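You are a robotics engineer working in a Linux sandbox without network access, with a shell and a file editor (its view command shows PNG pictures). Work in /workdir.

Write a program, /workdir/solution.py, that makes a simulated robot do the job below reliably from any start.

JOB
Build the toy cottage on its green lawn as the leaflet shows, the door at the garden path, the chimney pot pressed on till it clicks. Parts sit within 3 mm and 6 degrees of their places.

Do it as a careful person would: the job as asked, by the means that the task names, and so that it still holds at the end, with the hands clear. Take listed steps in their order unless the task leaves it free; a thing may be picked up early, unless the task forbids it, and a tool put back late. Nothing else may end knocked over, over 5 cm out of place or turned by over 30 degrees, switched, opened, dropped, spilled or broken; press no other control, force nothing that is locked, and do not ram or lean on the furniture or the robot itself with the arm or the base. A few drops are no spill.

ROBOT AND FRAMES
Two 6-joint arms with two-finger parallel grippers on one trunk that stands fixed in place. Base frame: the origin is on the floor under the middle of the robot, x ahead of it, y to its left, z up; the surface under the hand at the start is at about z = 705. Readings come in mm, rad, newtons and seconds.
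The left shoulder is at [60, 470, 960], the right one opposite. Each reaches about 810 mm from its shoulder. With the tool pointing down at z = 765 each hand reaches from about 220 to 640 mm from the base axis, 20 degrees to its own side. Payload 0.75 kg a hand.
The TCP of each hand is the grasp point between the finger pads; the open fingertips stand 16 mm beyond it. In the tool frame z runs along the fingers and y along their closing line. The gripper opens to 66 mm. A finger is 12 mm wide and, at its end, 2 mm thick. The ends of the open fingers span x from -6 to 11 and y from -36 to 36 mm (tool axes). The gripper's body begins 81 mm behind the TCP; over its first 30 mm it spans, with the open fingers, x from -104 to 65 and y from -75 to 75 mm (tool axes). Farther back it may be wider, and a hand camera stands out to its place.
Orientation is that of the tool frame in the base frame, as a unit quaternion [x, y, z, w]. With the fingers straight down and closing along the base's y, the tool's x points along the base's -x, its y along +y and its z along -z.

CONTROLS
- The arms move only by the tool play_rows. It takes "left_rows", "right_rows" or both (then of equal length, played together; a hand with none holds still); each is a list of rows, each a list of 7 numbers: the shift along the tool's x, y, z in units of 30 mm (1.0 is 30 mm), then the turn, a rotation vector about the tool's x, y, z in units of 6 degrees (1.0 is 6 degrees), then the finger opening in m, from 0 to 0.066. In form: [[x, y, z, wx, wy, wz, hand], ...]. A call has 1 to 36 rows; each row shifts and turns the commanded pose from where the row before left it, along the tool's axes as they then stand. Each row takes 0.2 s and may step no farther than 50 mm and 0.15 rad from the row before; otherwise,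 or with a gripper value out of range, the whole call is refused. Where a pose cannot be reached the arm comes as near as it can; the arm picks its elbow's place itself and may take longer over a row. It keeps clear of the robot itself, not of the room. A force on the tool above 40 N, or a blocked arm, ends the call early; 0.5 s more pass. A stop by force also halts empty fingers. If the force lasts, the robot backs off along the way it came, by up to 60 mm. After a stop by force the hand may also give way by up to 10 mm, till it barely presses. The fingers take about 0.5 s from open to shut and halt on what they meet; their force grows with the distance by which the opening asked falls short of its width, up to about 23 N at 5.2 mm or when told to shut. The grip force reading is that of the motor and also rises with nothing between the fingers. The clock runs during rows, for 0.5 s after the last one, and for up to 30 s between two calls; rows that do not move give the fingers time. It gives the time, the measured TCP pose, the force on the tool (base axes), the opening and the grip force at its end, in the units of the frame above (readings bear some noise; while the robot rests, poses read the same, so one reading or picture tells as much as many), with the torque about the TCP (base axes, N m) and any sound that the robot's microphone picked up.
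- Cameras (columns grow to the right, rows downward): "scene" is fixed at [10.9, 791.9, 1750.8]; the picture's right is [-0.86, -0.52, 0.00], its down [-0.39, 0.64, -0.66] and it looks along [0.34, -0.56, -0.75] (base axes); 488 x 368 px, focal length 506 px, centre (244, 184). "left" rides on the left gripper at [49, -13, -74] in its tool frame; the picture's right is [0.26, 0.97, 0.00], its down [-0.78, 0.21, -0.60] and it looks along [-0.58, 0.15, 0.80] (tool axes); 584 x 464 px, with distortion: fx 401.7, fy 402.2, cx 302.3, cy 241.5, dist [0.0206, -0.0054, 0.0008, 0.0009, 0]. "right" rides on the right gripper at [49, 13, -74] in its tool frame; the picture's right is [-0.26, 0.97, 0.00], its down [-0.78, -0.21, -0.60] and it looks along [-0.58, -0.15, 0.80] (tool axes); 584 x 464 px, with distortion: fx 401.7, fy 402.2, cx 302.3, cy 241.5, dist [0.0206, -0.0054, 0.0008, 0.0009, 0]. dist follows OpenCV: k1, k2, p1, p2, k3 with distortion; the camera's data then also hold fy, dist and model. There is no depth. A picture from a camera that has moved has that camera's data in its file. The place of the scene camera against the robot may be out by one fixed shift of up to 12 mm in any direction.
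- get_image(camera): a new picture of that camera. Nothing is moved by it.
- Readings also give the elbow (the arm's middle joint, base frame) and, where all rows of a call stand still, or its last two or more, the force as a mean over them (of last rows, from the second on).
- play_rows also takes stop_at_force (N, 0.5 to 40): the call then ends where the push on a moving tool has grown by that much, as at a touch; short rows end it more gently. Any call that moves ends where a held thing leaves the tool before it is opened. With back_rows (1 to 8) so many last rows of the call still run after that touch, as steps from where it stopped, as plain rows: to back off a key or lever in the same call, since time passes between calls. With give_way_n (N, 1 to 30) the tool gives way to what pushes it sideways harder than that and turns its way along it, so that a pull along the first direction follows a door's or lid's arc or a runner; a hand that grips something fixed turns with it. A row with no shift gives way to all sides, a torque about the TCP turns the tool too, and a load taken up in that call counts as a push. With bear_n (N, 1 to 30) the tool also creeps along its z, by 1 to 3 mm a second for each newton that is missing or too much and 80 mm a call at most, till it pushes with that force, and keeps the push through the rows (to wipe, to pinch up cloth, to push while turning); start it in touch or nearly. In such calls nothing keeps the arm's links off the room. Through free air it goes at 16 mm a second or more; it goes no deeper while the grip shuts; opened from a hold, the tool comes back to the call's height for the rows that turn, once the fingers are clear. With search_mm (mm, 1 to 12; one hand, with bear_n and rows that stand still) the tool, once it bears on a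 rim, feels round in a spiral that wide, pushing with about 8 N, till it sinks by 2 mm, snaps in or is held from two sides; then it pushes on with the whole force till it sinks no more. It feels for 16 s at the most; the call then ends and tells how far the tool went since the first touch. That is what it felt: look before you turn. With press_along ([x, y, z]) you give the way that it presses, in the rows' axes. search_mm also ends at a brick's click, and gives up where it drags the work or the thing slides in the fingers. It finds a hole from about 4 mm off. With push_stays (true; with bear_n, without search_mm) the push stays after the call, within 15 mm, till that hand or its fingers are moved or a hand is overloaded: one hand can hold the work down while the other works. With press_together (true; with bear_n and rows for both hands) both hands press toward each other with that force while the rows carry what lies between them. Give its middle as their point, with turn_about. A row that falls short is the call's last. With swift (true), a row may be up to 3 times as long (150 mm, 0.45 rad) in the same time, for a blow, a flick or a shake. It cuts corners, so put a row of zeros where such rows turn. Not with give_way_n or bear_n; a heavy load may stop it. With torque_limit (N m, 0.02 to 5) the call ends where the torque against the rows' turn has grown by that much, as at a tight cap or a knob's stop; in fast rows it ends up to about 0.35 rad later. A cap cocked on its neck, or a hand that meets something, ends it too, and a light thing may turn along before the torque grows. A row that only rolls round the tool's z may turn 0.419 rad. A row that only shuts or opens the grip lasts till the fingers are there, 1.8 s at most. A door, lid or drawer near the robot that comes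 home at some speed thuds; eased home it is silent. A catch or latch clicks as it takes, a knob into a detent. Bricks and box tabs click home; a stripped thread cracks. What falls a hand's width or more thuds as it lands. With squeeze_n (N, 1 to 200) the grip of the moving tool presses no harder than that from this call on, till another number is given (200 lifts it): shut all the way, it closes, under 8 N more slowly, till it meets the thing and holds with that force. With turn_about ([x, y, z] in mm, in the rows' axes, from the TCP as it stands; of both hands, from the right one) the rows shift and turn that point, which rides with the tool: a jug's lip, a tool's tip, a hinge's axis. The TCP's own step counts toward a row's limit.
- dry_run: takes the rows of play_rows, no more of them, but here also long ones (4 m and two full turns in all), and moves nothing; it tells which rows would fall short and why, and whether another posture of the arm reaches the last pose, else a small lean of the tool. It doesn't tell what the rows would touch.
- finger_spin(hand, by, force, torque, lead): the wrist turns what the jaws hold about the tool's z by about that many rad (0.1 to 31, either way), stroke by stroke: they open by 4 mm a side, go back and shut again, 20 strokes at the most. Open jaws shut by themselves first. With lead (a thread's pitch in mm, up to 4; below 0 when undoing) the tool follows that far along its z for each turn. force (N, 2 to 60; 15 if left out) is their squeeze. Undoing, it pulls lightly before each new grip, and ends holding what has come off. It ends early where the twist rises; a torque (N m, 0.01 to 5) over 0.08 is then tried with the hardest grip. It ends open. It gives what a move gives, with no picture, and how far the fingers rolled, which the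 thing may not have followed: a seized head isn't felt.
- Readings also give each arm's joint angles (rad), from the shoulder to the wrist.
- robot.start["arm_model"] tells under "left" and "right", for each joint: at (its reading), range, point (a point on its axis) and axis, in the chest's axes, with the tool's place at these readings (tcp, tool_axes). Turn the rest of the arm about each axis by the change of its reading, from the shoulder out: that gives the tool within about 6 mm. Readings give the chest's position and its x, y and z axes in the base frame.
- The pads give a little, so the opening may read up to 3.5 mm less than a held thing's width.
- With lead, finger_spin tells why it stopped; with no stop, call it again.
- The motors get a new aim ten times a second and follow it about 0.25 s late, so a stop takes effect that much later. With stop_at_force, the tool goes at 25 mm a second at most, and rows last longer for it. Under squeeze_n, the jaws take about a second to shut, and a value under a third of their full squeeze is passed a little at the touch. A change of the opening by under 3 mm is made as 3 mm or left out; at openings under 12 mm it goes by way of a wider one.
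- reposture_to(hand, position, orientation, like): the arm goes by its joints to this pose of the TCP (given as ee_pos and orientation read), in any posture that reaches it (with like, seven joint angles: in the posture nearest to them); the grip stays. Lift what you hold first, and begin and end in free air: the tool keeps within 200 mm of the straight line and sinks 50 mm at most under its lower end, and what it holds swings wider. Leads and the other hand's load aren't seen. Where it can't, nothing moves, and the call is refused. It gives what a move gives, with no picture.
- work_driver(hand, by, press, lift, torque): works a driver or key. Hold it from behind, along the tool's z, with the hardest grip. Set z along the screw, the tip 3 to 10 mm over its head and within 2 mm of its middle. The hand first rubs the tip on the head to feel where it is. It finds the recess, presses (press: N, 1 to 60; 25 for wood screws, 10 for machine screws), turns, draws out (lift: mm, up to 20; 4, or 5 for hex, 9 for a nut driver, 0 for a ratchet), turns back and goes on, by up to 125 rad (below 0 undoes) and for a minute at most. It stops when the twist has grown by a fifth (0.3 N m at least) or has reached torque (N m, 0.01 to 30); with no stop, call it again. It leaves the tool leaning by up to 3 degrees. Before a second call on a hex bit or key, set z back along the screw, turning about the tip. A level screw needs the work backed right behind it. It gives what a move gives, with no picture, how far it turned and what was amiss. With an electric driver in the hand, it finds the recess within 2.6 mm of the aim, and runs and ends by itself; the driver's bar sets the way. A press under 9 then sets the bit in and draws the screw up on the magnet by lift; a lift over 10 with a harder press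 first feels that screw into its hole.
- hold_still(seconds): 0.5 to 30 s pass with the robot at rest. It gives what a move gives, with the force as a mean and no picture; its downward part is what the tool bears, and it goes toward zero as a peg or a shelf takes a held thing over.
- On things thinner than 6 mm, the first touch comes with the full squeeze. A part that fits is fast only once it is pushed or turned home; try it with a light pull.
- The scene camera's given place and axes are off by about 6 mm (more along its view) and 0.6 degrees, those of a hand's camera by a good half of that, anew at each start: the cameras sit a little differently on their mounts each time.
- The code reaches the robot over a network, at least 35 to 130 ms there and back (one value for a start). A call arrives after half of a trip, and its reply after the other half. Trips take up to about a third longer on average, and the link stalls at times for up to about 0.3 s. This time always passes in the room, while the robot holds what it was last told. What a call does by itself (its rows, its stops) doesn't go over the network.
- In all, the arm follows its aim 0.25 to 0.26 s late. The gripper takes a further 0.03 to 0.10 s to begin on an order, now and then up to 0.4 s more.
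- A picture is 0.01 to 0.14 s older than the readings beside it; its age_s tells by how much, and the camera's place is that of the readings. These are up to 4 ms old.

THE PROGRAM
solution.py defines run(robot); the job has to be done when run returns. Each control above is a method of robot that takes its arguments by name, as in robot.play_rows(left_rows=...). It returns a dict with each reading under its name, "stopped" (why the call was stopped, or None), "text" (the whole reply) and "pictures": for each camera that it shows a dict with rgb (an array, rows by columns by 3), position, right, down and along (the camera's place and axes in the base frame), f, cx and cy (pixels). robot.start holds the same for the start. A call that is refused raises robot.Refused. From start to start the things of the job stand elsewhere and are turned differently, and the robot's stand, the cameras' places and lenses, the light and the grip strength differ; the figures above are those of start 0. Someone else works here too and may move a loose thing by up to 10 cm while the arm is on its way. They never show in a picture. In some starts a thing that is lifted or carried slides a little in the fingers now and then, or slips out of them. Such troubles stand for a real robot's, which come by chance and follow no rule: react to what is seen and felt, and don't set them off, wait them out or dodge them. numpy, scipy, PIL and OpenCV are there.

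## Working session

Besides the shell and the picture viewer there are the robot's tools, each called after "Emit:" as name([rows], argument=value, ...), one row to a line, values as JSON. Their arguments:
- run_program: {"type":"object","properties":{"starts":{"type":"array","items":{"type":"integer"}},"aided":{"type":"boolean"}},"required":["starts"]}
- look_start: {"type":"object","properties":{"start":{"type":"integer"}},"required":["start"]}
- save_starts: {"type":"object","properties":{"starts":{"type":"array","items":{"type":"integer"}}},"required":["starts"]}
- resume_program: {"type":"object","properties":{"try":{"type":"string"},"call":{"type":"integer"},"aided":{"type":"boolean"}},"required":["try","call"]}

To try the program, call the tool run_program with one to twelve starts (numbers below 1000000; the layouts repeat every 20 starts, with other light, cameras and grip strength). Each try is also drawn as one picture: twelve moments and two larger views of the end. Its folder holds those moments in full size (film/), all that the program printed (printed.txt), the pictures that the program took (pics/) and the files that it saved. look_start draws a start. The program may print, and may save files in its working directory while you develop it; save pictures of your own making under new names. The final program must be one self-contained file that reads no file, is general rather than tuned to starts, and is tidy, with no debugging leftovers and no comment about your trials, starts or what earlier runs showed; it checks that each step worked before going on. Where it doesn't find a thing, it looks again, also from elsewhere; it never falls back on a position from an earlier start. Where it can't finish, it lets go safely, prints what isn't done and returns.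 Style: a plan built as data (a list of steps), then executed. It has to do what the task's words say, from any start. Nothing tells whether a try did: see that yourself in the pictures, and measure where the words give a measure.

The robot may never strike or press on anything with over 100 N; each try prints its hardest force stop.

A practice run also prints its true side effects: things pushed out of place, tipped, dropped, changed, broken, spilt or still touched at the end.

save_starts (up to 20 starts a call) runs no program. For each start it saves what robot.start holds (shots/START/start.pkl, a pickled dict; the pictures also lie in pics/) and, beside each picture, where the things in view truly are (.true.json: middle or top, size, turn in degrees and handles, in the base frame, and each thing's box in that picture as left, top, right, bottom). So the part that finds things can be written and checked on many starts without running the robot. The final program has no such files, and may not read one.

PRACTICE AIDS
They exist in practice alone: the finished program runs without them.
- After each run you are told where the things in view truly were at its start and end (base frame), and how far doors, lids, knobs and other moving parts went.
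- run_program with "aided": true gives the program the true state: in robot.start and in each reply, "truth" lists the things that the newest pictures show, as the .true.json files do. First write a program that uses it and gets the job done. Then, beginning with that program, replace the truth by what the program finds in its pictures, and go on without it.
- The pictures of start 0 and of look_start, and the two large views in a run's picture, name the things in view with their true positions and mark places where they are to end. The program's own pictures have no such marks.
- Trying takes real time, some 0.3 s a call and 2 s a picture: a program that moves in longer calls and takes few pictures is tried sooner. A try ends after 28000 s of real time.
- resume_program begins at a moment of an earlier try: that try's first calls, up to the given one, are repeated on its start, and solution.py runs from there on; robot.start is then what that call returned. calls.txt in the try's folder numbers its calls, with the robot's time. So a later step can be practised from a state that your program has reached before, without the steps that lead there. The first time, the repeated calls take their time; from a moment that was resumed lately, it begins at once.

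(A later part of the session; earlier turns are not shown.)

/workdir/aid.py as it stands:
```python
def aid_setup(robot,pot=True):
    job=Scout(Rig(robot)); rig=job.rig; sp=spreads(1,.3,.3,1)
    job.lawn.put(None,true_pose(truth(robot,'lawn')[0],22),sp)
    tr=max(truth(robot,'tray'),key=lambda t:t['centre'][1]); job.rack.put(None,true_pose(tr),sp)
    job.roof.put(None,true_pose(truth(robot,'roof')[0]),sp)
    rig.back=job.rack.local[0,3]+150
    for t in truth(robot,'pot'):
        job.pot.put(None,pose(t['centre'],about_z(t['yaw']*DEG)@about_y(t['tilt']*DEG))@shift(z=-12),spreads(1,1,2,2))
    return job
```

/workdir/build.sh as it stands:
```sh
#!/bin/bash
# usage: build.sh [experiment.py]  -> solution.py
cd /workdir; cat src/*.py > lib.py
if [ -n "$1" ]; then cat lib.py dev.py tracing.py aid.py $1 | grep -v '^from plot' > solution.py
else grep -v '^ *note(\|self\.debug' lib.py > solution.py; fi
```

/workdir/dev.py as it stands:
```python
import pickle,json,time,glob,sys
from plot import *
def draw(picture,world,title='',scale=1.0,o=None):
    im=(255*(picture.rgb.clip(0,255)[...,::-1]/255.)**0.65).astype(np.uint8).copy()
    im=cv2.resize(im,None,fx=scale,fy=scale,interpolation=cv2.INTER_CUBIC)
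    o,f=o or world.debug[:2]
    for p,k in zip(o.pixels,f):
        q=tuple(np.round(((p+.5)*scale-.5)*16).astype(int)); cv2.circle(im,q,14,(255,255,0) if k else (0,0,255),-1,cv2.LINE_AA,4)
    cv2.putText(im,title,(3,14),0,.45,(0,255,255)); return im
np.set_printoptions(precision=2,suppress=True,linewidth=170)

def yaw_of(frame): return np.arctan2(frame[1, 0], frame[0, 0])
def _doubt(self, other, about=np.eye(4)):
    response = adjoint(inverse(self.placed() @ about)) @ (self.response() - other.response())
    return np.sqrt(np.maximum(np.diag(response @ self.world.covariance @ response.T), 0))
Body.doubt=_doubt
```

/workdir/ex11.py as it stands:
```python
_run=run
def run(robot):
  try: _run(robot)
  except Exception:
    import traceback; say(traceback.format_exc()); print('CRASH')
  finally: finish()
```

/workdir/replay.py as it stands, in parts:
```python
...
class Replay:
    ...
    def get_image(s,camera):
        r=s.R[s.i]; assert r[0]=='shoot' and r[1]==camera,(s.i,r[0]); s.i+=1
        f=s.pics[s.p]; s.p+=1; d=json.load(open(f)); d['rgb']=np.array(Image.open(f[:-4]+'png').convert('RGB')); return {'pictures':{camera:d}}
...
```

View /workdir/v/m2.png

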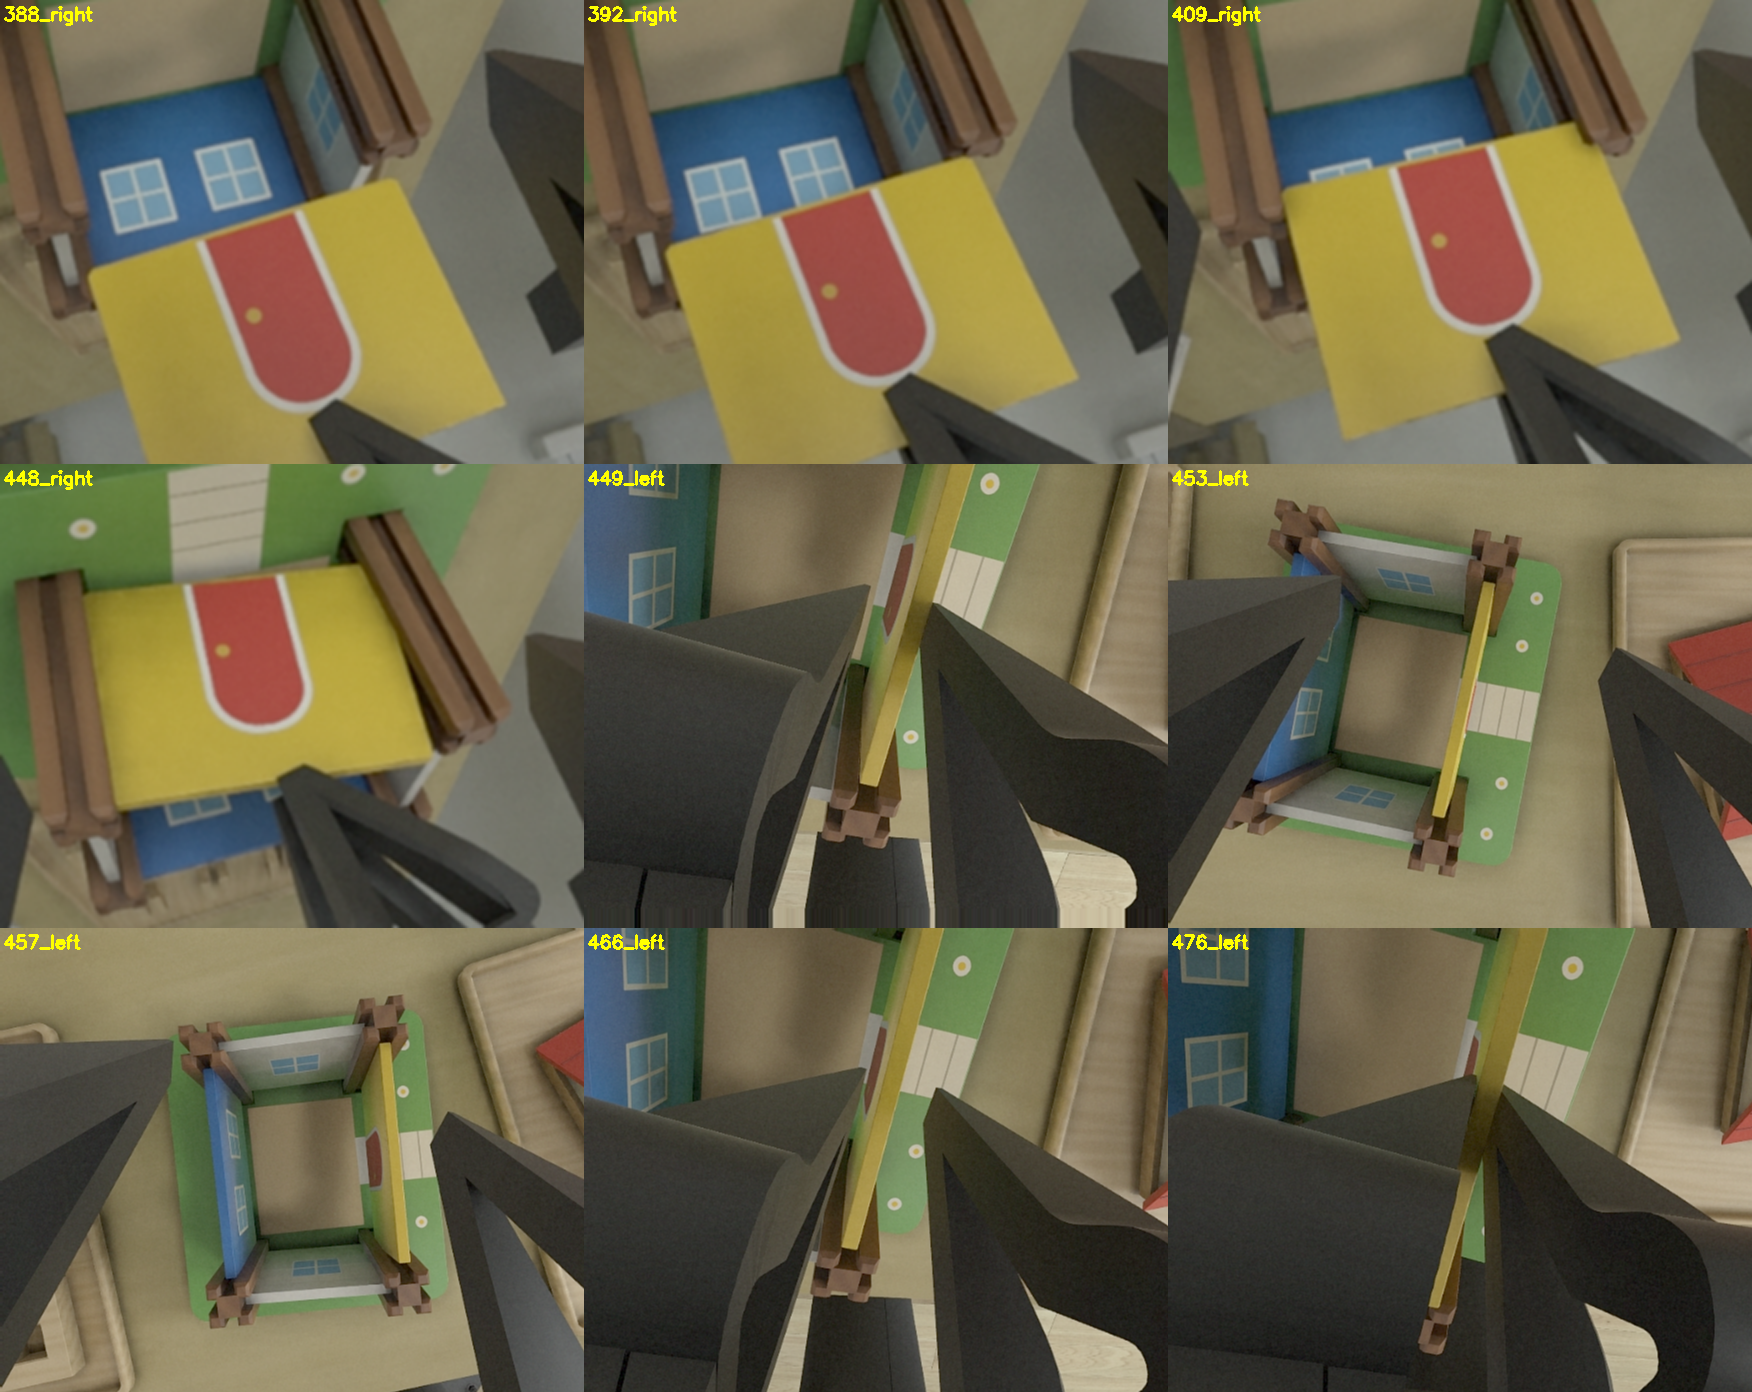

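View /workdir/v/m1.png

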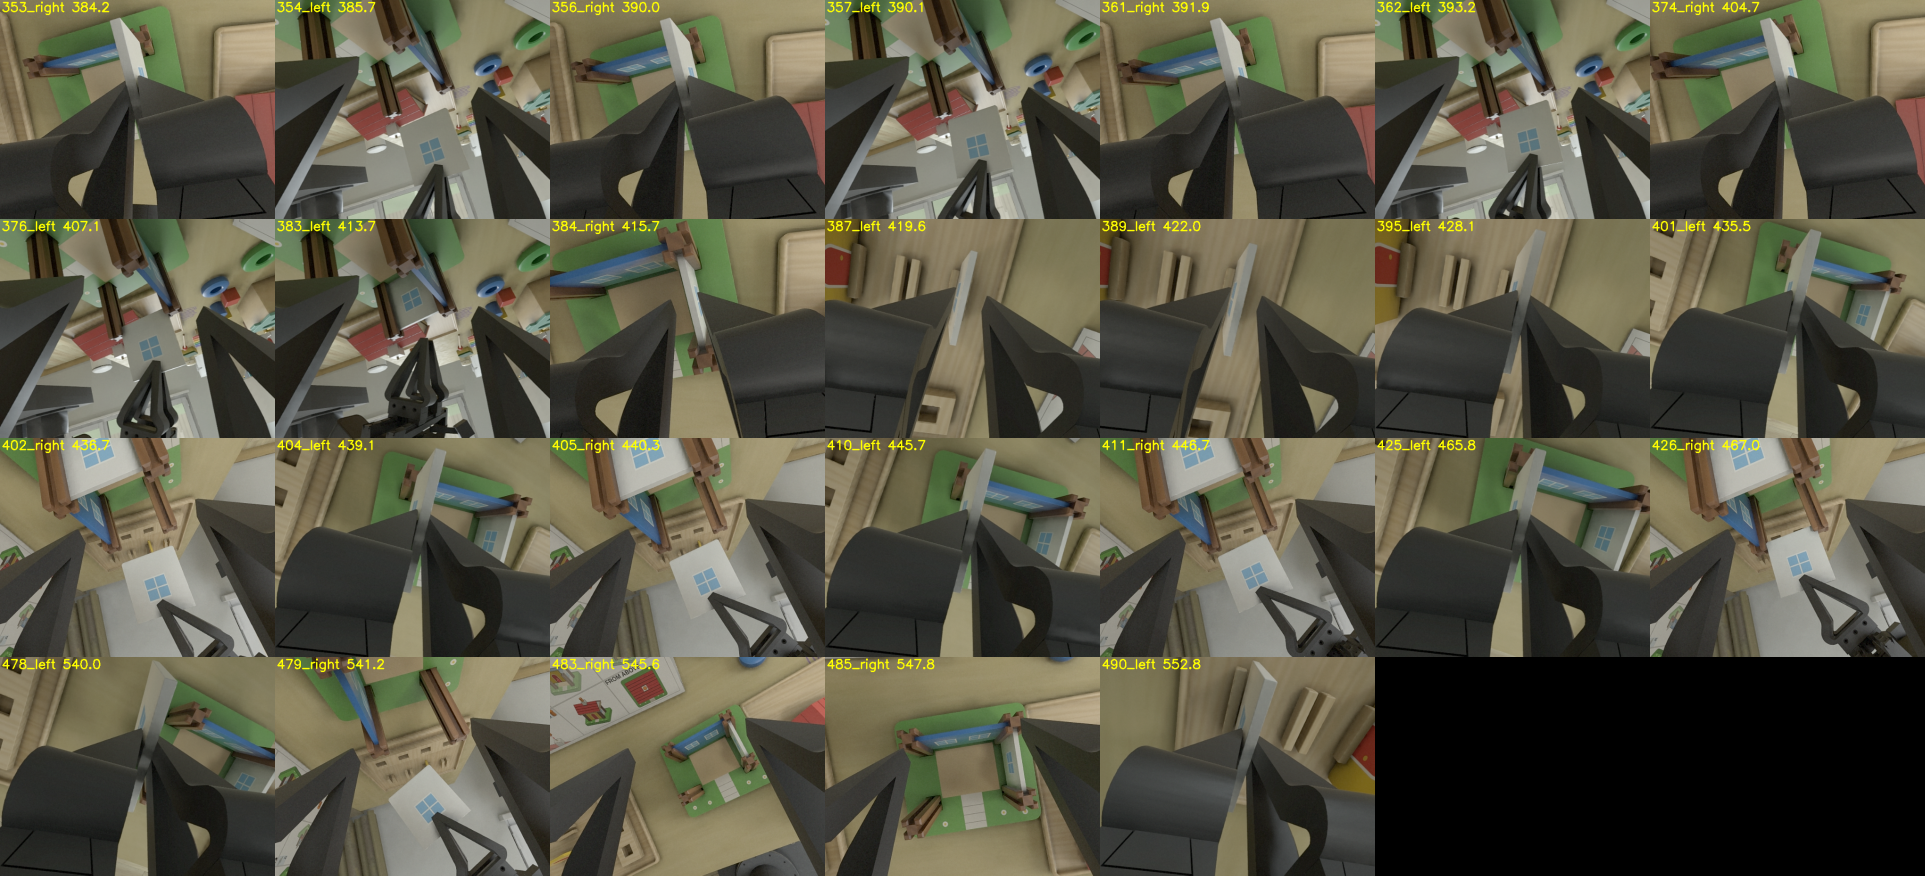

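```bash
cd /workdir && cat > t87.py <<'E'
import glob,re,numpy as np
np.set_printoptions(precision=2,suppress=True,linewidth=170)
def arr(s): return [np.array(x.split(),float) for x in re.findall(r'\[([^\]]*)\]',s)]
rows=[];n=0
for f in sorted(glob.glob('runs/0[3-4]*/trace.txt')):
    if int(f[5:8])<35: continue
    step='';cur=None
    for l in open(f):
        if l.startswith('====='): step=l
        if 'slide in' not in step: continue
        if l.startswith('entered'): cur=[arr(l)[0]]; rows.append((f[5:-10],step[15:22],cur))
        elif cur is not None and l.startswith(('lower','feel')): cur.append(arr(l)[0])
        elif l.startswith(('SEATED','TROUBLE')): cur=None
print(len(rows),np.bincount([len(c) for _,_,c in rows]))
ok=[c for _,_,c in rows if len(c)==5]; A=np.array(ok); print(A.mean(0)); print(A.std(0)); print(np.abs(A).max(0))
for r,s,c in rows:
    if len(c)>5: print(r,s); print(np.array(c))
E
python3 t87.py; ./build.sh ex11.py
```

```text
137 [  0   1   0   0   0 135   0   0   0   0   0   0   0   0   0   0   0   0   1]
[[ 0.12 -0.16 72.52  0.14 -0.1  -0.07]
 [-0.11  0.02 -0.26  0.03  0.01  0.  ]
 [-0.03  0.01 -0.29 -0.01  0.03 -0.02]
 [-0.08  0.02 -0.25 -0.02  0.03 -0.02]
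 [-0.03  0.22  1.53  0.02  0.   -0.  ]]
[[1.09 0.76 0.83 0.29 0.44 0.24]
 [1.07 0.89 1.42 0.21 0.2  0.16]
 [0.68 0.68 1.   0.15 0.15 0.15]
 [0.51 0.54 0.98 0.14 0.14 0.14]
 [0.59 0.62 0.47 0.14 0.15 0.11]]
[[ 3.01  3.07 75.21  0.83  2.3   0.82]
 [ 3.26  2.49  4.98  0.77  0.67  0.45]
 [ 2.03  1.64  3.26  0.52  0.47  0.39]
 [ 1.6   1.56  5.19  0.46  0.4   0.47]
 [ 1.7   1.64  4.42  0.55  0.5   0.38]]
047_start404 the oth
[[ 0.37  1.62 73.56 -0.01 -0.39 -0.35]
 [-0.04 -0.06 -0.89  0.06 -0.02 -0.19]
 [ 0.04  0.36  0.45 -0.09  0.04 -0.07]
 [-0.55  0.44 -0.84  0.24 -0.16 -0.09]
 [ 0.16 -3.31  8.43 -0.57 -0.14 -0.29]
 [ 0.15 -4.86  8.38 -0.92 -0.13 -0.25]
 [ 0.32 -5.05  7.47 -1.09 -0.05 -0.12]
 [ 0.25 -2.86  7.65 -0.9  -0.02 -0.07]
 [ 0.2  -3.86  7.54 -0.95 -0.02 -0.08]
 [-0.46 -3.42  6.78 -0.76  0.01  0.06]
 [-0.37 -3.4   6.8  -0.75 -0.08  0.04]
 [-0.46 -5.24  7.07 -0.64  0.04  0.08]
 [-0.16 -2.96  6.66 -0.68  0.08  0.21]
 [ 0.2  -2.17  6.59 -0.56  0.07  0.16]
 [ 0.28 -2.53  6.59 -0.63  0.06  0.16]
 [ 0.13 -3.35  6.25 -0.85  0.03  0.22]
 [ 0.2  -3.68  6.25 -0.92  0.04  0.08]
 [-0.41 -2.55  5.85 -0.34  0.1  -0.15]]
```

Emit:
run_program(starts=[6004,6008,6009])

```text
start 6004: the program ran to its end; ended at 563 s after 528 calls; force stops 0; side effects: none; picture: runs/049_start6004/film.png
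truly, at the start (base frame, mm): cottage lawn middle [346.0, -18.0, 716.0], turned 109.0 degrees; grooved corner post middle [297.0, 200.0, 760.0], turned -95.0 degrees; grooved corner post middle [349.0, 196.0, 760.0], turned -95.0 degrees; grooved corner post middle [401.0, 192.0, 760.0], turned -95.0 degrees; grooved corner post middle [452.0, 188.0, 760.0], turned -95.0 degrees; cottage blue window panel middle [413.0, 331.0, 748.0], turned -95.0 degrees; cottage short side panel middle [305.0, 340.0, 748.0], turned -95.0 degrees; cottage short side panel middle [467.0, 327.0, 748.0], turned -95.0 degrees; cottage yellow door panel middle [359.0, 336.0, 748.0], turned -95.0 degrees; cottage roof middle [415.0, -283.0, 752.0], turned -79.0 degrees; chimney pot middle [298.0, -302.0, 720.0], turned -56.0 degrees; wooden play tray middle [382.0, 289.0, 716.0], turned -95.0 degrees; leaflet middle [693.0, 143.0, 838.0], turned -86.0 degrees; teal fish ball middle [778.0, 534.0, 756.0], turned -90.0 degrees; top grey drawer middle [374.0, 436.0, 567.0], slid to 0.0 (shut 0.0, open 296.0)
truly, at the end (base frame, mm): cottage lawn middle [346.0, -18.0, 716.0], turned 109.0 degrees; cottage roof middle [347.0, -18.0, 843.0], turned -70.0 degrees; chimney pot middle [347.0, -18.0, 888.0], turned -52.0 degrees; wooden play tray middle [394.0, -307.0, 712.0], turned -93.0 degrees; wooden play tray middle [382.0, 289.0, 716.0], turned -95.0 degrees; green hexagon block middle [608.0, -449.0, 724.0], turned -39.0 degrees; blue cylinder block middle [608.0, -343.0, 724.0], turned -73.0 degrees; yellow triangle block middle [635.0, -393.0, 724.0], turned -56.0 degrees; red cube block middle [630.0, -290.0, 721.0], turned -90.0 degrees; middle birch drawer middle [381.0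, -428.0, 591.0], slid to 0.0 (shut 0.0, open 304.0); blue stacking ring middle [585.0, -220.0, 714.0], turned -90.0 degrees; glockenspiel mallet middle [512.0, -620.0, 713.0], turned -90.0 degrees; toy glockenspiel middle [600.0, -620.0, 718.0], turned -90.0 degrees; top grey drawer middle [374.0, 436.0, 567.0], slid to 0.0 (shut 0.0, open 296.0)
truly, parts that move: top grey drawer slides from 0 (shut) to 296 (open) mm: 0 at the start, 0 to 0 on the way, 0 at the end; left birch drawer slides from 0 (shut) to 304 (open) mm: 0 at the start, 0 to 0 on the way, 0 at the end; middle birch drawer slides from 0 (shut) to 304 (open) mm: 0 at the start, 0 to 0 on the way, 0 at the end
post: the post stands on the rim of its socket
The cottage is built.

start 6008: the program ran to its end; ended at 506 s after 492 calls; force stops 0; side effects: none; picture: runs/049_start6008/film.png
truly, at the start (base frame, mm): cottage lawn middle [484.0, 81.0, 716.0], turned -7.0 degrees; grooved corner post middle [407.0, 285.0, 760.0], turned -90.0 degrees; grooved corner post middle [459.0, 285.0, 760.0], turned -90.0 degrees; grooved corner post middle [511.0, 285.0, 760.0], turned -90.0 degrees; grooved corner post middle [563.0, 285.0, 760.0], turned -90.0 degrees; cottage blue window panel middle [512.0, 425.0, 748.0], turned -90.0 degrees; cottage short side panel middle [404.0, 425.0, 748.0], turned -90.0 degrees; cottage short side panel middle [566.0, 425.0, 748.0], turned -90.0 degrees; cottage yellow door panel middle [458.0, 425.0, 748.0], turned -90.0 degrees; cottage roof middle [488.0, -182.0, 752.0], turned -71.0 degrees; chimney pot middle [393.0, -326.0, 720.0], turned 128.0 degrees; wooden play tray middle [470.0, -208.0, 712.0], turned -85.0 degrees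; wooden play tray middle [485.0, 380.0, 716.0], turned -90.0 degrees; left birch drawer middle [481.0, 94.0, 591.0], slid to 0.0 (shut 0.0, open 304.0)
truly, at the end (base frame, mm): cottage lawn middle [484.0, 81.0, 716.0], turned -7.0 degrees; cottage roof middle [484.0, 81.0, 843.0], turned -7.0 degrees; chimney pot middle [484.0, 81.0, 888.0], turned -148.0 degrees; wooden play tray middle [485.0, 380.0, 716.0], turned -90.0 degrees; wooden play tray middle [470.0, -208.0, 712.0], turned -85.0 degrees; glockenspiel mallet middle [612.0, -520.0, 713.0], turned -90.0 degrees
truly, parts that move: left birch drawer slides from 0 (shut) to 304 (open) mm: 0 at the start, 0 to 0 on the way, 0 at the end; top grey drawer slides from 0 (shut) to 296 (open) mm: 0 at the start, 0 to 0 on the way, 0 at the end; middle birch drawer slides from 0 (shut) to 304 (open) mm: 0 at the start, 0 to 0 on the way, 0 at the end
The cottage is built.

start 6009: the program ran to its end; ended at 557 s after 517 calls; force stops 0; side effects: none; picture: runs/049_start6009/film.png
truly, at the start (base frame, mm): cottage lawn middle [520.0, -3.0, 716.0], turned -77.0 degrees; grooved corner post middle [417.0, 200.0, 760.0], turned -86.0 degrees; grooved corner post middle [469.0, 203.0, 760.0], turned -86.0 degrees; grooved corner post middle [521.0, 207.0, 760.0], turned -86.0 degrees; grooved corner post middle [573.0, 210.0, 760.0], turned -86.0 degrees; cottage blue window panel middle [513.0, 347.0, 748.0], turned -86.0 degrees; cottage short side panel middle [405.0, 340.0, 748.0], turned -86.0 degrees; cottage short side panel middle [566.0, 350.0, 748.0], turned -86.0 degrees; cottage yellow door panel middle [459.0, 343.0, 748.0], turned -86.0 degrees; cottage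 roof middle [438.0, -252.0, 752.0], turned 12.0 degrees; chimney pot middle [436.0, -489.0, 715.0], turned -118.0 degrees; wooden play tray middle [489.0, 300.0, 716.0], turned -86.0 degrees; wooden play tray middle [473.0, -297.0, 712.0], turned -87.0 degrees; blue stacking ring middle [685.0, -220.0, 714.0], turned -90.0 degrees; left birch drawer middle [481.0, -6.0, 591.0], slid to 0.0 (shut 0.0, open 304.0); leaflet middle [805.0, 140.0, 838.0], turned -95.0 degrees
truly, at the end (base frame, mm): cottage lawn middle [520.0, -3.0, 716.0], turned -77.0 degrees; grooved corner post middle [493.0, -66.0, 761.0], turned -77.0 degrees; grooved corner post middle [469.0, 42.0, 761.0], turned -77.0 degrees; cottage yellow door panel middle [481.0, -12.0, 764.0], turned -77.0 degrees; cottage roof middle [520.0, -4.0, 843.0], turned 103.0 degrees; chimney pot middle [520.0, -4.0, 888.0], turned -126.0 degrees; wooden play tray middle [473.0, -297.0, 712.0], turned -87.0 degrees; wooden play tray middle [488.0, 300.0, 716.0], turned -86.0 degrees; middle birch drawer middle [481.0, -428.0, 591.0], slid to 0.0 (shut 0.0, open 304.0)
truly, parts that move: left birch drawer slides from 0 (shut) to 304 (open) mm: 0 at the start, 0 to 0 on the way, 0 at the end; middle birch drawer slides from 0 (shut) to 304 (open) mm: 0 at the start, 0 to 0 on the way, 0 at the end; top grey drawer slides from 0 (shut) to 296 (open) mm: 0 at the start, 0 to 0 on the way, 0 at the end
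The cottage is built.
```

```bash
cd /workdir; for s in 6004 6008 6009; do echo == $s; awk '/===== slide/{p=1} /===== set the roof/{p=0} p' runs/049_start$s/trace.txt | grep "=====\|^put\|entered\|^lower\|feel\|SEATED\|TROUBLE" | cut -c1-110; done; grep -n -B14 -A3 "TROUBLE" runs/049_start6004/trace.txt | grep -v "match d" | cut -c1-140
```

```text
== 6004
===== slide in the back wall
put left 0.2 [ -2.9   -0.02  76.58 179.45  -0.12 -12.97]
entered [ 1.11 -0.61 72.24 -0.01 -0.29  0.11]
lower [ 0.82 -0.96 -0.48  0.04 -0.32  0.14] [ 1.3 -3.8  5.1]
lower [ 1.33  0.17  0.17  0.04 -0.21 -0.29] [-0.1 -2.6  5.2]
lower [-0.06 -0.64  0.35 -0.17 -0.04 -0.07] [ 1.2 -1.6  4.5]
lower [ 0.19 -1.04  1.29 -0.19 -0.19 -0.03] [ 1.7 -3.7  7.9]
SEATED blue panel True [-0.11  0.55 -0.1   0.44  0.21  0.37] [0.5  0.24 0.4  0.2  0.62 0.21]
===== slide in one side wall
put right 0.2 [ -1.12  -0.07  76.86 176.13  -0.02 -36.79]
entered [ 0.37 -0.03 72.24  0.1  -0.48  0.16]
lower [-0.26 -1.23 -0.38 -0.16  0.24 -0.44] [-0.8 -1.4  5.2]
lower [ 0.12  0.4   1.36  0.01  0.11 -0.24] [2.6 2.6 6.8]
lower [-0.56  0.47  0.7   0.04  0.08  0.33] [1.1 3.8 7. ]
lower [ 0.06  0.6   1.14 -0.02  0.06  0.32] [-0.9 -0.3 10.4]
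SEATED white panel True [-0.48 -0.22  0.45 -0.25 -0.16  0.06] [0.52 0.28 0.3  0.22 0.54 0.35]
===== slide in the other side wall
put left 0.1 [   3.87   -0.     76.07    0.15 -179.83    0.14]
entered [ 0.27 -0.15 73.51 -0.04  0.02 -0.18]
lower [ 0.08  0.08 -0.01  0.15  0.03  0.23] [ 0.6 -1.3  4.4]
lower [ 0.19  0.7  -0.1   0.18  0.06  0.11] [ 1.1 -1.7  5.1]
lower [ 0.28  0.19  0.34  0.24  0.07 -0.18] [ 1.2 -3.2  3.7]
lower [ 0.51 -0.65  1.69 -0.18 -0.03  0.01] [-9.4 12.9  5.2]
SEATED white panel True [-0.21 -0.49  0.19 -0.2  -0.37  0.34] [0.51 0.2  0.27 0.18 0.5  0.29]
===== slide in the door at the path
put left 0.2 [ -2.93  -0.01  76.11 179.36   0.03 -12.77]
entered [-0.46 -0.06 72.76  0.14 -0.16  0.44]
lower [-0.96 -1.15 -2.67 -0.19  0.34 -0.17] [-2.8  4.4  3.5]
lower [ 0.15  0.31  0.09 -0.05  0.2  -0.34] [ 1.5 -3.2  4.5]
lower [-1.35 -0.21 -1.67 -0.16  0.38 -0.07] [-1.6  3.5  2.9]
lower [ 0.02  0.45  0.89  0.07 -0.04 -0.03] [ 6.4 -7.3 11. ]
SEATED yellow panel True [-0.12  0.46  0.29  0.12  0.24  0.33] [0.49 0.25 0.29 0.22 0.44 0.23]
== 6008
===== slide in the back wall
put left 0.1 [  -5.38    0.08   74.62 -179.55   -0.12  -11.96]
entered [ 0.73 -0.21 73.46  0.18  0.27  0.03]
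lower [-0.37 -1.32  0.42 -0.   -0.05  0.08] [ 1.7 -1.7  4.9]
lower [-0.34 -0.58 -0.2   0.16  0.16  0.14] [ 2.8 -2.8  4.9]
lower [-1.09 -0.01  0.76  0.13  0.2  -0.02] [ 3.  -1.7  4.4]
lower [-1.    0.09  1.42  0.08  0.21  0.06] [ 0.8 -1.6  8. ]
SEATED blue panel True [-0.38  0.5   0.09  0.26 -0.29  0.14] [0.45 0.19 0.27 0.18 0.39 0.19]
===== slide in one side wall
put left 1.0 [  0.75   0.03  76.62 173.23   0.19 -48.85]
entered [ 0.    0.78 73.19  0.4  -0.67  0.02]
lower [-1.16 -1.06 -2.86 -0.2   0.29 -0.04] [-1.1  1.4  5.1]
lower [-1.14 -0.06  0.1  -0.03  0.36 -0.12] [ 5.6 -2.6  4.4]
lower [-1.18  0.42 -0.74 -0.05  0.37 -0.1 ] [ 4.3 -2.4  4.2]
lower [-0.25  1.53  1.07  0.12 -0.16  0.39] [10.  -4.1  6.7]
SEATED white panel True [-0.54  0.78  0.97  0.37 -0.66  0.23] [0.54 0.34 0.4  0.25 0.61 0.34]
===== slide in the other side wall
put left 0.1 [  4.86  -0.05  76.02  -0.13 179.4   -0.36]
entered [ 0.65 -0.49 73.16  0.32 -0.24  0.34]
lower [-0.11 -0.25 -0.8   0.06 -0.01 -0.12] [ 3.4 -3.2  4.8]
lower [-0.14  0.17  0.88 -0.08 -0.13  0.21] [ 2.8 -4.3  5.4]
lower [ 0.48  0.72  0.63  0.16 -0.22  0.02] [ 3.  -3.6  4.2]
lower [ 0.43  1.06  1.44  0.25 -0.16 -0.04] [-0.8  0.3  7.4]
SEATED white panel True [ 0.38  0.33  0.13  0.15  0.48 -0.07] [0.5  0.18 0.32 0.17 0.51 0.28]
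===== slide in the door at the path
put left 0.2 [  -6.41    0.13   73.35 -178.2    -0.03  -25.03]
entered [ 0.82  0.39 73.47  0.54  0.76  0.01]
lower [-1.03  1.3  -0.31 -0.04  0.11 -0.07] [-15.7  19.7  -0.6]
lower [-0.08 -0.32  0.82 -0.04  0.17 -0.01] [ 3.5 -4.2  5. ]
lower [ 0.07 -1.3  -0.62 -0.11  0.17  0.12] [-1.1  2.   4. ]
lower [-0.24 -1.29  1.35 -0.16 -0.16  0.  ] [-14.6  16.3   3.7]
SEATED yellow panel True [-0.31 -0.2   0.37 -0.06 -0.11  0.06] [0.42 0.21 0.22 0.18 0.3  0.18]
== 6009
===== slide in the back wall
put left 1.6 [  -9.49    0.03   71.4  -169.09    0.04  -61.13]
entered [-1.08 -0.12 71.91  0.58 -0.51 -0.13]
lower [-0.01 -1.22 -0.72 -0.14  0.14  0.2 ] [-18.6  13.    2.3]
lower [-1.88 -0.98 -1.65 -0.41  0.3  -0.01] [-0.4 -0.1  4.9]
lower [-0.93 -1.18 -4.88 -0.39  0.33 -0.06] [-21.5  14.7   4.9]
lower [-0.16 -0.6   1.53 -0.19  0.15 -0.11] [-12.2   8.7   7.2]
SEATED blue panel True [-0.24 -0.37  0.01  0.05  0.04 -0.02] [0.39 0.21 0.25 0.18 0.33 0.18]
===== slide in one side wall
put right 0.4 [ -7.27  -0.03  73.57 175.79   0.01  37.78]
entered [-0.98  0.91 73.84  0.58 -0.79 -0.15]
lower [-0.96  1.06  0.01  0.04  0.12  0.29] [-12.7 -10.9   3. ]
lower [-0.74 -1.15 -0.96 -0.06  0.28 -0.03] [2.2 4.3 5. ]
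lower [-0.51 -0.76 -1.64  0.05 -0.03 -0.18] [3.9 3.9 3.5]
lower [ 1.5   0.72  2.37  0.06 -0.44  0.21] [-12.3 -12.6   6.3]
SEATED white panel True [-0.33  0.09  0.67 -0.02 -0.31  0.17] [0.54 0.26 0.32 0.23 0.52 0.31]
===== slide in the other side wall
put left 0.7 [ -7.41  -0.08  73.88 175.83   0.12  37.34]
entered [ 1.65  0.38 71.99  0.7  -0.07 -0.25]
lower [ 0.03  1.42 -0.64  0.23 -0.01 -0.11] [-18.8  23.6  -0.6]
lower [ 0.23  0.07 -0.22 -0.02  0.05 -0.03] [ 5.3 -4.9  5.4]
lower [ 0.04 -1.   -1.75 -0.2  -0.13 -0.1 ] [-4.5  4.3  4. ]
lower [-0.83  0.22  1.8   0.01  0.08 -0.01] [-1.5  1.2  7.3]
SEATED white panel True [ 0.35 -0.    0.38 -0.41  0.33 -0.12] [0.49 0.24 0.24 0.22 0.4  0.33]
===== slide in the door at the path
put left 0.2 [ -8.41   0.03  71.9  173.09  -0.03  48.86]
entered [-0.71  0.23 71.88  0.34 -0.36 -0.22]
lower [ 2.76  1.92  5.11  0.57 -0.72 -0.3 ] [ 4.9 -4.3  5.2]
lower [-2.4  -0.65 -1.61  0.1   0.33  0.1 ] [-2.   1.3  2.1]
lower [-1.11 -0.51 -1.63  0.15  0.15 -0.32] [ 3.3 -4.4  5.3]
lower [-0.5  -0.3  -0.65 -0.03  0.18 -0.17] [-4.4  3.8  4.7]
lower [ 0.26  1.05  1.24  0.11 -0.25  0.1 ] [ 3.4 -2.6  7.7]
SEATED yellow panel True [-0.16  0.56  0.38  0.21 -0.11  0.13] [0.36 0.23 0.22 0.21 0.29 0.18]
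76-align 1 [0.59 1.04 3.3  0.87 0.12 0.08]
77-ease [-0.34 -1.3   0.27  0.03  0.13  0.25] [ 2.8 -4.4  7.7]
80-entered [0.29 2.52 8.57 3.42 0.02 0.02]
81-lower [-0.04 -3.33  6.77 -0.55 -0.24 -0.08] [ 14.1 -19.   -2.8]
82-lower [-0.52 -0.74  0.19 -0.36 -0.16 -0.25] [ 2.4 -4.9  6.5]
87-PREFER 0.77/171 0.89/236 45.9
88-PLANTED [ 0.23  2.86 15.79  4.05  0.12 -0.43]
89:TROUBLE the post stands on the rim of its socket
90-put left 0.0 [   6.67    0.2    79.2  -173.37   -0.6    47.64]
91-vantage [-0.37  0.75  1.54 -1.25  1.25 -0.83]
```

```bash
cd /workdir && cat > t88.py <<'E'
import sys,glob,os
d=glob.glob('runs/%s*'%sys.argv[1])[0]
C=[l.split() for l in open(d+'/calls.txt')]
P=sorted(os.path.basename(f)[:-4] for f in glob.glob(d+'/pics/*.png') if '/000_' not in f)
G=[c for c in C if c[3]=='get_image']; M={c[0]:p for c,p in zip(G,P)}
a,b=map(int,sys.argv[2:4]); on=False; last=0; out=[]
for c in C:
    if c[0] in M and int(M[c[0]][:3])>=a: on=True
    if on: out.append('%s:%s'%(c[0],M.get(c[0]) or '%s%.1f'%(c[3][0],float(c[1])-last)))
    if c[0] in M and int(M[c[0]][:3])>=b: break
    last=float(c[1])
print(len(G),len(P),' '.join(out))
E
python3 t88.py 048_start6004 300 342; python3 t88.py 048_start6008 391 449; python3 t88.py 048_start6009 410 479; echo normal; python3 t88.py 049_start6008 400 440;  python3 t88.py 048_start6009 361 384
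```

```text
151 151 264:300_right 265:301_left 266:p1.0 267:p1.0 268:p1.0 269:p1.2 270:p1.0 271:p1.1 272:p1.0 273:p1.0 274:p1.0 275:p1.0 276:p1.0 277:314_right 278:315_left 279:p1.6 280:p1.8 281:p1.6 282:p1.2 283:p1.0 284:p1.4 285:p1.6 286:p1.2 287:p1.2 288:p1.2 289:p1.1 290:p1.0 291:p1.2 292:p1.2 293:p1.2 294:p1.0 295:p0.9 296:p1.0 297:p1.0 298:p1.0 299:p1.0 300:p1.2 301:p2.0 302:p2.2 303:341_left 304:342_right
142 142 353:391_left 354:392_right 355:p1.1 356:p0.9 357:p1.2 358:p1.1 359:p1.0 360:p1.1 361:p1.0 362:p1.1 363:p1.0 364:p1.1 365:p1.2 366:p1.0 367:p0.9 368:p1.1 369:408_left 370:409_right 371:p1.4 372:p1.7 373:p1.6 374:p1.2 375:p0.9 376:p1.2 377:p1.1 378:p1.4 379:p1.4 380:p0.9 381:p1.2 382:p1.2 383:p1.2 384:p1.1 385:p1.0 386:p0.9 387:p1.2 388:p1.2 389:p0.9 390:p1.0 391:p1.0 392:p0.9 393:p1.2 394:p0.9 395:p1.2 396:p1.2 397:p1.1 398:p1.0 399:p1.1 400:p1.2 401:p0.9 402:p1.0 403:p0.9 404:p1.0 405:p1.3 406:p2.2 407:448_right 408:449_left
124 124 366:410_left 367:411_right 368:p1.2 369:p1.0 370:p1.1 371:p1.1 372:p1.0 373:p1.3 374:p1.2 375:p1.2 376:p1.2 377:p1.2 378:p1.1 379:p1.0 380:425_left 381:426_right 382:p1.5 383:p1.6 384:p2.0 385:p1.5 386:p1.2 387:p1.2 388:p1.2 389:p1.2 390:p1.0 391:p1.0 392:p1.0 393:p0.9 394:p1.2 395:p1.0 396:p1.0 397:p1.0 398:p1.2 399:p1.4 400:p1.6 401:p1.2 402:p1.2 403:p1.2 404:p1.2 405:p1.2 406:p1.0 407:p1.2 408:p1.2 409:p1.0 410:p1.0 411:p1.0 412:p1.0 413:p1.0 414:p1.2 415:p1.1 416:r0.8 417:p1.2 418:p1.8 419:p1.8 420:p1.8 421:p1.8 422:p1.8 423:r1.7 424:r0.9 425:p1.2 426:r1.2 427:r1.2 428:r1.3 429:p1.2 430:478_left 431:479_right
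normal
149 149 371:411_left 372:412_right 373:p1.9 374:p1.8 375:p1.5 376:p1.2 377:p1.3 378:p2.2 379:420_right 380:421_left 381:p1.5 382:r1.1 383:r1.2 384:r3.4 385:426_right 386:p1.8 387:p1.0 388:p0.9 389:430_right 390:p1.8 391:p1.0 392:p1.3 393:p2.4 394:435_right 395:r2.8 396:r1.2 397:r1.4 398:r1.4 399:r4.0 400:p2.8 401:444_right
124 124 319:361_right 320:362_left 321:p1.4 322:p1.0 323:p1.0 324:p1.2 325:p1.0 326:p1.2 327:p1.0 328:p1.2 329:p1.0 330:p1.0 331:p1.0 332:374_right 333:376_left 334:p1.6 335:p1.8 336:p1.6 337:p1.2 338:p1.4 339:p2.2 340:383_left 341:384_right
```

```bash
cd /workdir && cat > solution.py <<'E'
def run(robot):
    s=robot.start
    for a in ('left','right'):
        print(a,[s.get(a+k) for k in ('_ee_pos','_orientation','_ft_force','_opening','_gripper_force')])
    for c in ('right','left'):
        r=robot.get_image(camera=c)
        if c=='right':
            for t in r.get('truth',[]):
                if 'panel' in t['name'] or 'post' in t['name']: print(t['name'][:22],t['centre'],t.get('yaw'),t.get('tilt'))
E
```

```text
(no output)
```

Emit:
resume_program(try="048_start6008", call=371, aided=true)

```text
start 6008: the program ran to its end; ended at 371 s after 2 calls; force stops 0; side effects: cottage front is still touched; cottage front does not stay where it was left; picture: runs/050_start6008/film.png
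truly, at the start (base frame, mm): cottage lawn middle [484.0, 81.0, 716.0], turned -7.0 degrees; grooved corner post middle [407.0, 285.0, 760.0], turned -90.0 degrees; grooved corner post middle [459.0, 285.0, 760.0], turned -90.0 degrees; grooved corner post middle [511.0, 285.0, 760.0], turned -90.0 degrees; grooved corner post middle [563.0, 285.0, 760.0], turned -90.0 degrees; cottage blue window panel middle [512.0, 425.0, 748.0], turned -90.0 degrees; cottage short side panel middle [404.0, 425.0, 748.0], turned -90.0 degrees; cottage short side panel middle [566.0, 425.0, 748.0], turned -90.0 degrees; cottage yellow door panel middle [458.0, 425.0, 748.0], turned -90.0 degrees; cottage roof middle [488.0, -182.0, 752.0], turned -71.0 degrees; chimney pot middle [393.0, -326.0, 720.0], turned 128.0 degrees; wooden play tray middle [470.0, -208.0, 712.0], turned -85.0 degrees; wooden play tray middle [485.0, 380.0, 716.0], turned -90.0 degrees; left birch drawer middle [481.0, 94.0, 591.0], slid to 0.0 (shut 0.0, open 304.0)
truly, at the end (base frame, mm): cottage lawn middle [484.0, 81.0, 716.0], turned -7.0 degrees; grooved corner post middle [536.0, 34.0, 761.0], turned 173.0 degrees; grooved corner post middle [424.0, 47.0, 761.0], turned -97.0 degrees; grooved corner post middle [545.0, 113.0, 761.0], turned -97.0 degrees; grooved corner post middle [435.0, 128.0, 760.0], turned -97.0 degrees; cottage blue window panel middle [490.0, 120.0, 765.0], turned 173.0 degrees; cottage short side panel middle [540.0, 73.0, 765.0], turned -96.0 degrees; cottage short side panel middle [430.0, 87.0, 765.0], turned -98.0 degrees; cottage yellow door panel middle [478.0, 39.0, 820.0], turned 173.0 degrees; cottage roof middle [488.0, -182.0, 752.0], turned -71.0 degrees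; chimney pot middle [393.0, -326.0, 720.0], turned 128.0 degrees; wooden play tray middle [470.0, -208.0, 712.0], turned -85.0 degrees; blue stacking ring middle [685.0, -120.0, 714.0], turned -90.0 degrees; left birch drawer middle [481.0, 94.0, 591.0], slid to 0.0 (shut 0.0, open 304.0); red cube block middle [730.0, -190.0, 721.0], turned -90.0 degrees; blue cylinder block middle [708.0, -243.0, 724.0], turned -73.0 degrees
truly, parts that move: left birch drawer slides from 0 (shut) to 304 (open) mm: 0 at the start, 0 to 0 on the way, 0 at the end; top grey drawer slides from 0 (shut) to 296 (open) mm: 0 at the start, 0 to 0 on the way, 0 at the end; middle birch drawer slides from 0 (shut) to 304 (open) mm: 0 at the start, 0 to 0 on the way, 0 at the end
left [[470.8, 36.8, 856.4], [0.988, -0.044, 0.149, 0.005], [1.1, -3.1, 5.1], 3.8, 30.3]
right [[499.0, -101.7, 878.8], [0.703, -0.633, -0.298, -0.125], [-5.3, -2.7, 0.9], 66.0, 0.0]
grooved corner post [536.0, 34.0, 761.0] 173.0 3
grooved corner post [424.0, 47.0, 761.0] -97.0 2
grooved corner post [545.0, 113.0, 761.0] -97.0 1
grooved corner post [435.0, 128.0, 760.0] -97.0 0
cottage blue window pa [490.0, 120.0, 765.0] 173.0 0
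cottage short side pan [540.0, 73.0, 765.0] -96.0 2
cottage short side pan [430.0, 87.0, 765.0] -98.0 0
cottage yellow door pa [478.0, 39.0, 820.0] 173.0 0
```

Emit:
resume_program(try="048_start6008", call=372, aided=true)

```text
start 6008: the program ran to its end; ended at 373 s after 2 calls; force stops 0; side effects: cottage front is still touched; picture: runs/051_start6008/film.png
truly, at the start (base frame, mm): cottage lawn middle [484.0, 81.0, 716.0], turned -7.0 degrees; grooved corner post middle [407.0, 285.0, 760.0], turned -90.0 degrees; grooved corner post middle [459.0, 285.0, 760.0], turned -90.0 degrees; grooved corner post middle [511.0, 285.0, 760.0], turned -90.0 degrees; grooved corner post middle [563.0, 285.0, 760.0], turned -90.0 degrees; cottage blue window panel middle [512.0, 425.0, 748.0], turned -90.0 degrees; cottage short side panel middle [404.0, 425.0, 748.0], turned -90.0 degrees; cottage short side panel middle [566.0, 425.0, 748.0], turned -90.0 degrees; cottage yellow door panel middle [458.0, 425.0, 748.0], turned -90.0 degrees; cottage roof middle [488.0, -182.0, 752.0], turned -71.0 degrees; chimney pot middle [393.0, -326.0, 720.0], turned 128.0 degrees; wooden play tray middle [470.0, -208.0, 712.0], turned -85.0 degrees; wooden play tray middle [485.0, 380.0, 716.0], turned -90.0 degrees; left birch drawer middle [481.0, 94.0, 591.0], slid to 0.0 (shut 0.0, open 304.0)
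truly, at the end (base frame, mm): cottage lawn middle [484.0, 81.0, 716.0], turned -7.0 degrees; grooved corner post middle [536.0, 34.0, 761.0], turned 173.0 degrees; grooved corner post middle [423.0, 47.0, 761.0], turned -97.0 degrees; grooved corner post middle [545.0, 113.0, 761.0], turned -97.0 degrees; grooved corner post middle [434.0, 128.0, 761.0], turned -97.0 degrees; cottage blue window panel middle [490.0, 120.0, 765.0], turned 173.0 degrees; cottage short side panel middle [541.0, 73.0, 765.0], turned -96.0 degrees; cottage short side panel middle [429.0, 87.0, 765.0], turned -98.0 degrees; cottage yellow door panel middle [477.0, 39.0, 795.0], turned 172.0 degrees; cottage roof middle [488.0, -182.0, 752.0], turned -71.0 degrees; chimney pot middle [393.0, -326.0, 720.0], turned 128.0 degrees; wooden play tray middle [470.0, -208.0, 712.0], turned -85.0 degrees; left birch drawer middle [481.0, 94.0, 591.0], slid to 0.0 (shut 0.0, open 304.0); blue stacking ring middle [685.0, -120.0, 714.0], turned -90.0 degrees; red cube block middle [730.0, -190.0, 721.0], turned -90.0 degrees; blue cylinder block middle [708.0, -243.0, 724.0], turned -73.0 degrees
truly, parts that move: left birch drawer slides from 0 (shut) to 304 (open) mm: 0 at the start, 0 to 0 on the way, 0 at the end
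left [[470.7, 36.5, 831.7], [0.988, -0.045, 0.149, 0.004], [-3.7, 3.1, 6.5], 3.8, 30.3]
right [[498.9, -101.7, 878.6], [0.704, -0.633, -0.298, -0.126], [-1.7, -0.7, 1.3], 66.0, 0.0]
grooved corner post [536.0, 34.0, 761.0] 173.0 3
grooved corner post [423.0, 47.0, 761.0] -97.0 3
grooved corner post [545.0, 113.0, 761.0] -97.0 2
grooved corner post [434.0, 128.0, 761.0] -97.0 1
cottage blue window pa [490.0, 120.0, 765.0] 173.0 0
cottage short side pan [541.0, 73.0, 765.0] -96.0 3
cottage short side pan [429.0, 87.0, 765.0] -98.0 2
cottage yellow door pa [477.0, 39.0, 795.0] 172.0 1
```

Emit:
resume_program(try="048_start6004", call=279, aided=true)

```text
start 6004: the program ran to its end; ended at 298 s after 2 calls; force stops 0; side effects: cottage side is still touched; picture: runs/052_start6004/film.png
truly, at the start (base frame, mm): cottage lawn middle [346.0, -18.0, 716.0], turned 109.0 degrees; grooved corner post middle [297.0, 200.0, 760.0], turned -95.0 degrees; grooved corner post middle [349.0, 196.0, 760.0], turned -95.0 degrees; grooved corner post middle [401.0, 192.0, 760.0], turned -95.0 degrees; grooved corner post middle [452.0, 188.0, 760.0], turned -95.0 degrees; cottage blue window panel middle [413.0, 331.0, 748.0], turned -95.0 degrees; cottage short side panel middle [305.0, 340.0, 748.0], turned -95.0 degrees; cottage short side panel middle [467.0, 327.0, 748.0], turned -95.0 degrees; cottage yellow door panel middle [359.0, 336.0, 748.0], turned -95.0 degrees; cottage roof middle [415.0, -283.0, 752.0], turned -79.0 degrees; chimney pot middle [298.0, -302.0, 720.0], turned -56.0 degrees; wooden play tray middle [382.0, 289.0, 716.0], turned -95.0 degrees; leaflet middle [693.0, 143.0, 838.0], turned -86.0 degrees; teal fish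 ball middle [778.0, 534.0, 756.0], turned -90.0 degrees; top grey drawer middle [374.0, 436.0, 567.0], slid to 0.0 (shut 0.0, open 296.0)
truly, at the end (base frame, mm): cottage lawn middle [346.0, -18.0, 716.0], turned 109.0 degrees; grooved corner post middle [326.0, -83.0, 760.0], turned 20.0 degrees; grooved corner post middle [402.0, -57.0, 760.0], turned 19.0 degrees; grooved corner post middle [290.0, 20.0, 760.0], turned -160.0 degrees; grooved corner post middle [365.0, 47.0, 760.0], turned -71.0 degrees; cottage blue window panel middle [308.0, -31.0, 765.0], turned -71.0 degrees; cottage short side panel middle [364.0, -70.0, 819.0], turned 19.0 degrees; cottage yellow door panel middle [359.0, 336.0, 748.0], turned -95.0 degrees; cottage roof middle [415.0, -283.0, 752.0], turned -79.0 degrees; chimney pot middle [298.0, -302.0, 720.0], turned -56.0 degrees; wooden play tray middle [382.0, 289.0, 716.0], turned -95.0 degrees; left birch drawer middle [381.0, -6.0, 591.0], slid to 0.0 (shut 0.0, open 304.0); wooden play tray middle [394.0, -307.0, 712.0], turned -93.0 degrees; blue stacking ring middle [585.0, -220.0, 714.0], turned -90.0 degrees; green stacking ring middle [665.0, -165.0, 714.0], turned -90.0 degrees; red cube block middle [630.0, -290.0, 721.0], turned -90.0 degrees
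truly, parts that move: top grey drawer slides from 0 (shut) to 296 (open) mm: 0 at the start, 0 to 0 on the way, 0 at the end; left birch drawer slides from 0 (shut) to 304 (open) mm: 0 at the start, 0 to 0 on the way, 0 at the end; middle birch drawer slides from 0 (shut) to 304 (open) mm: 0 at the start, 0 to 0 on the way, 0 at the end
left [[331.9, 63.1, 878.3], [0.342, 0.827, -0.442, 0.067], [-3.1, 2.5, 2.0], 65.6, 0.0]
right [[363.6, -64.8, 858.8], [-0.173, 0.963, 0.032, 0.206], [-1.8, -0.4, 4.3], 3.8, 25.7]
grooved corner post [326.0, -83.0, 760.0] 20.0 0
grooved corner post [402.0, -57.0, 760.0] 19.0 0
grooved corner post [290.0, 20.0, 760.0] -160.0 0
grooved corner post [365.0, 47.0, 760.0] -71.0 0
cottage blue window pa [308.0, -31.0, 765.0] -71.0 0
cottage short side pan [364.0, -70.0, 819.0] 19.0 1
cottage short side pan [467.0, 327.0, 748.0] -95.0 0
cottage yellow door pa [359.0, 336.0, 748.0] -95.0 0
```

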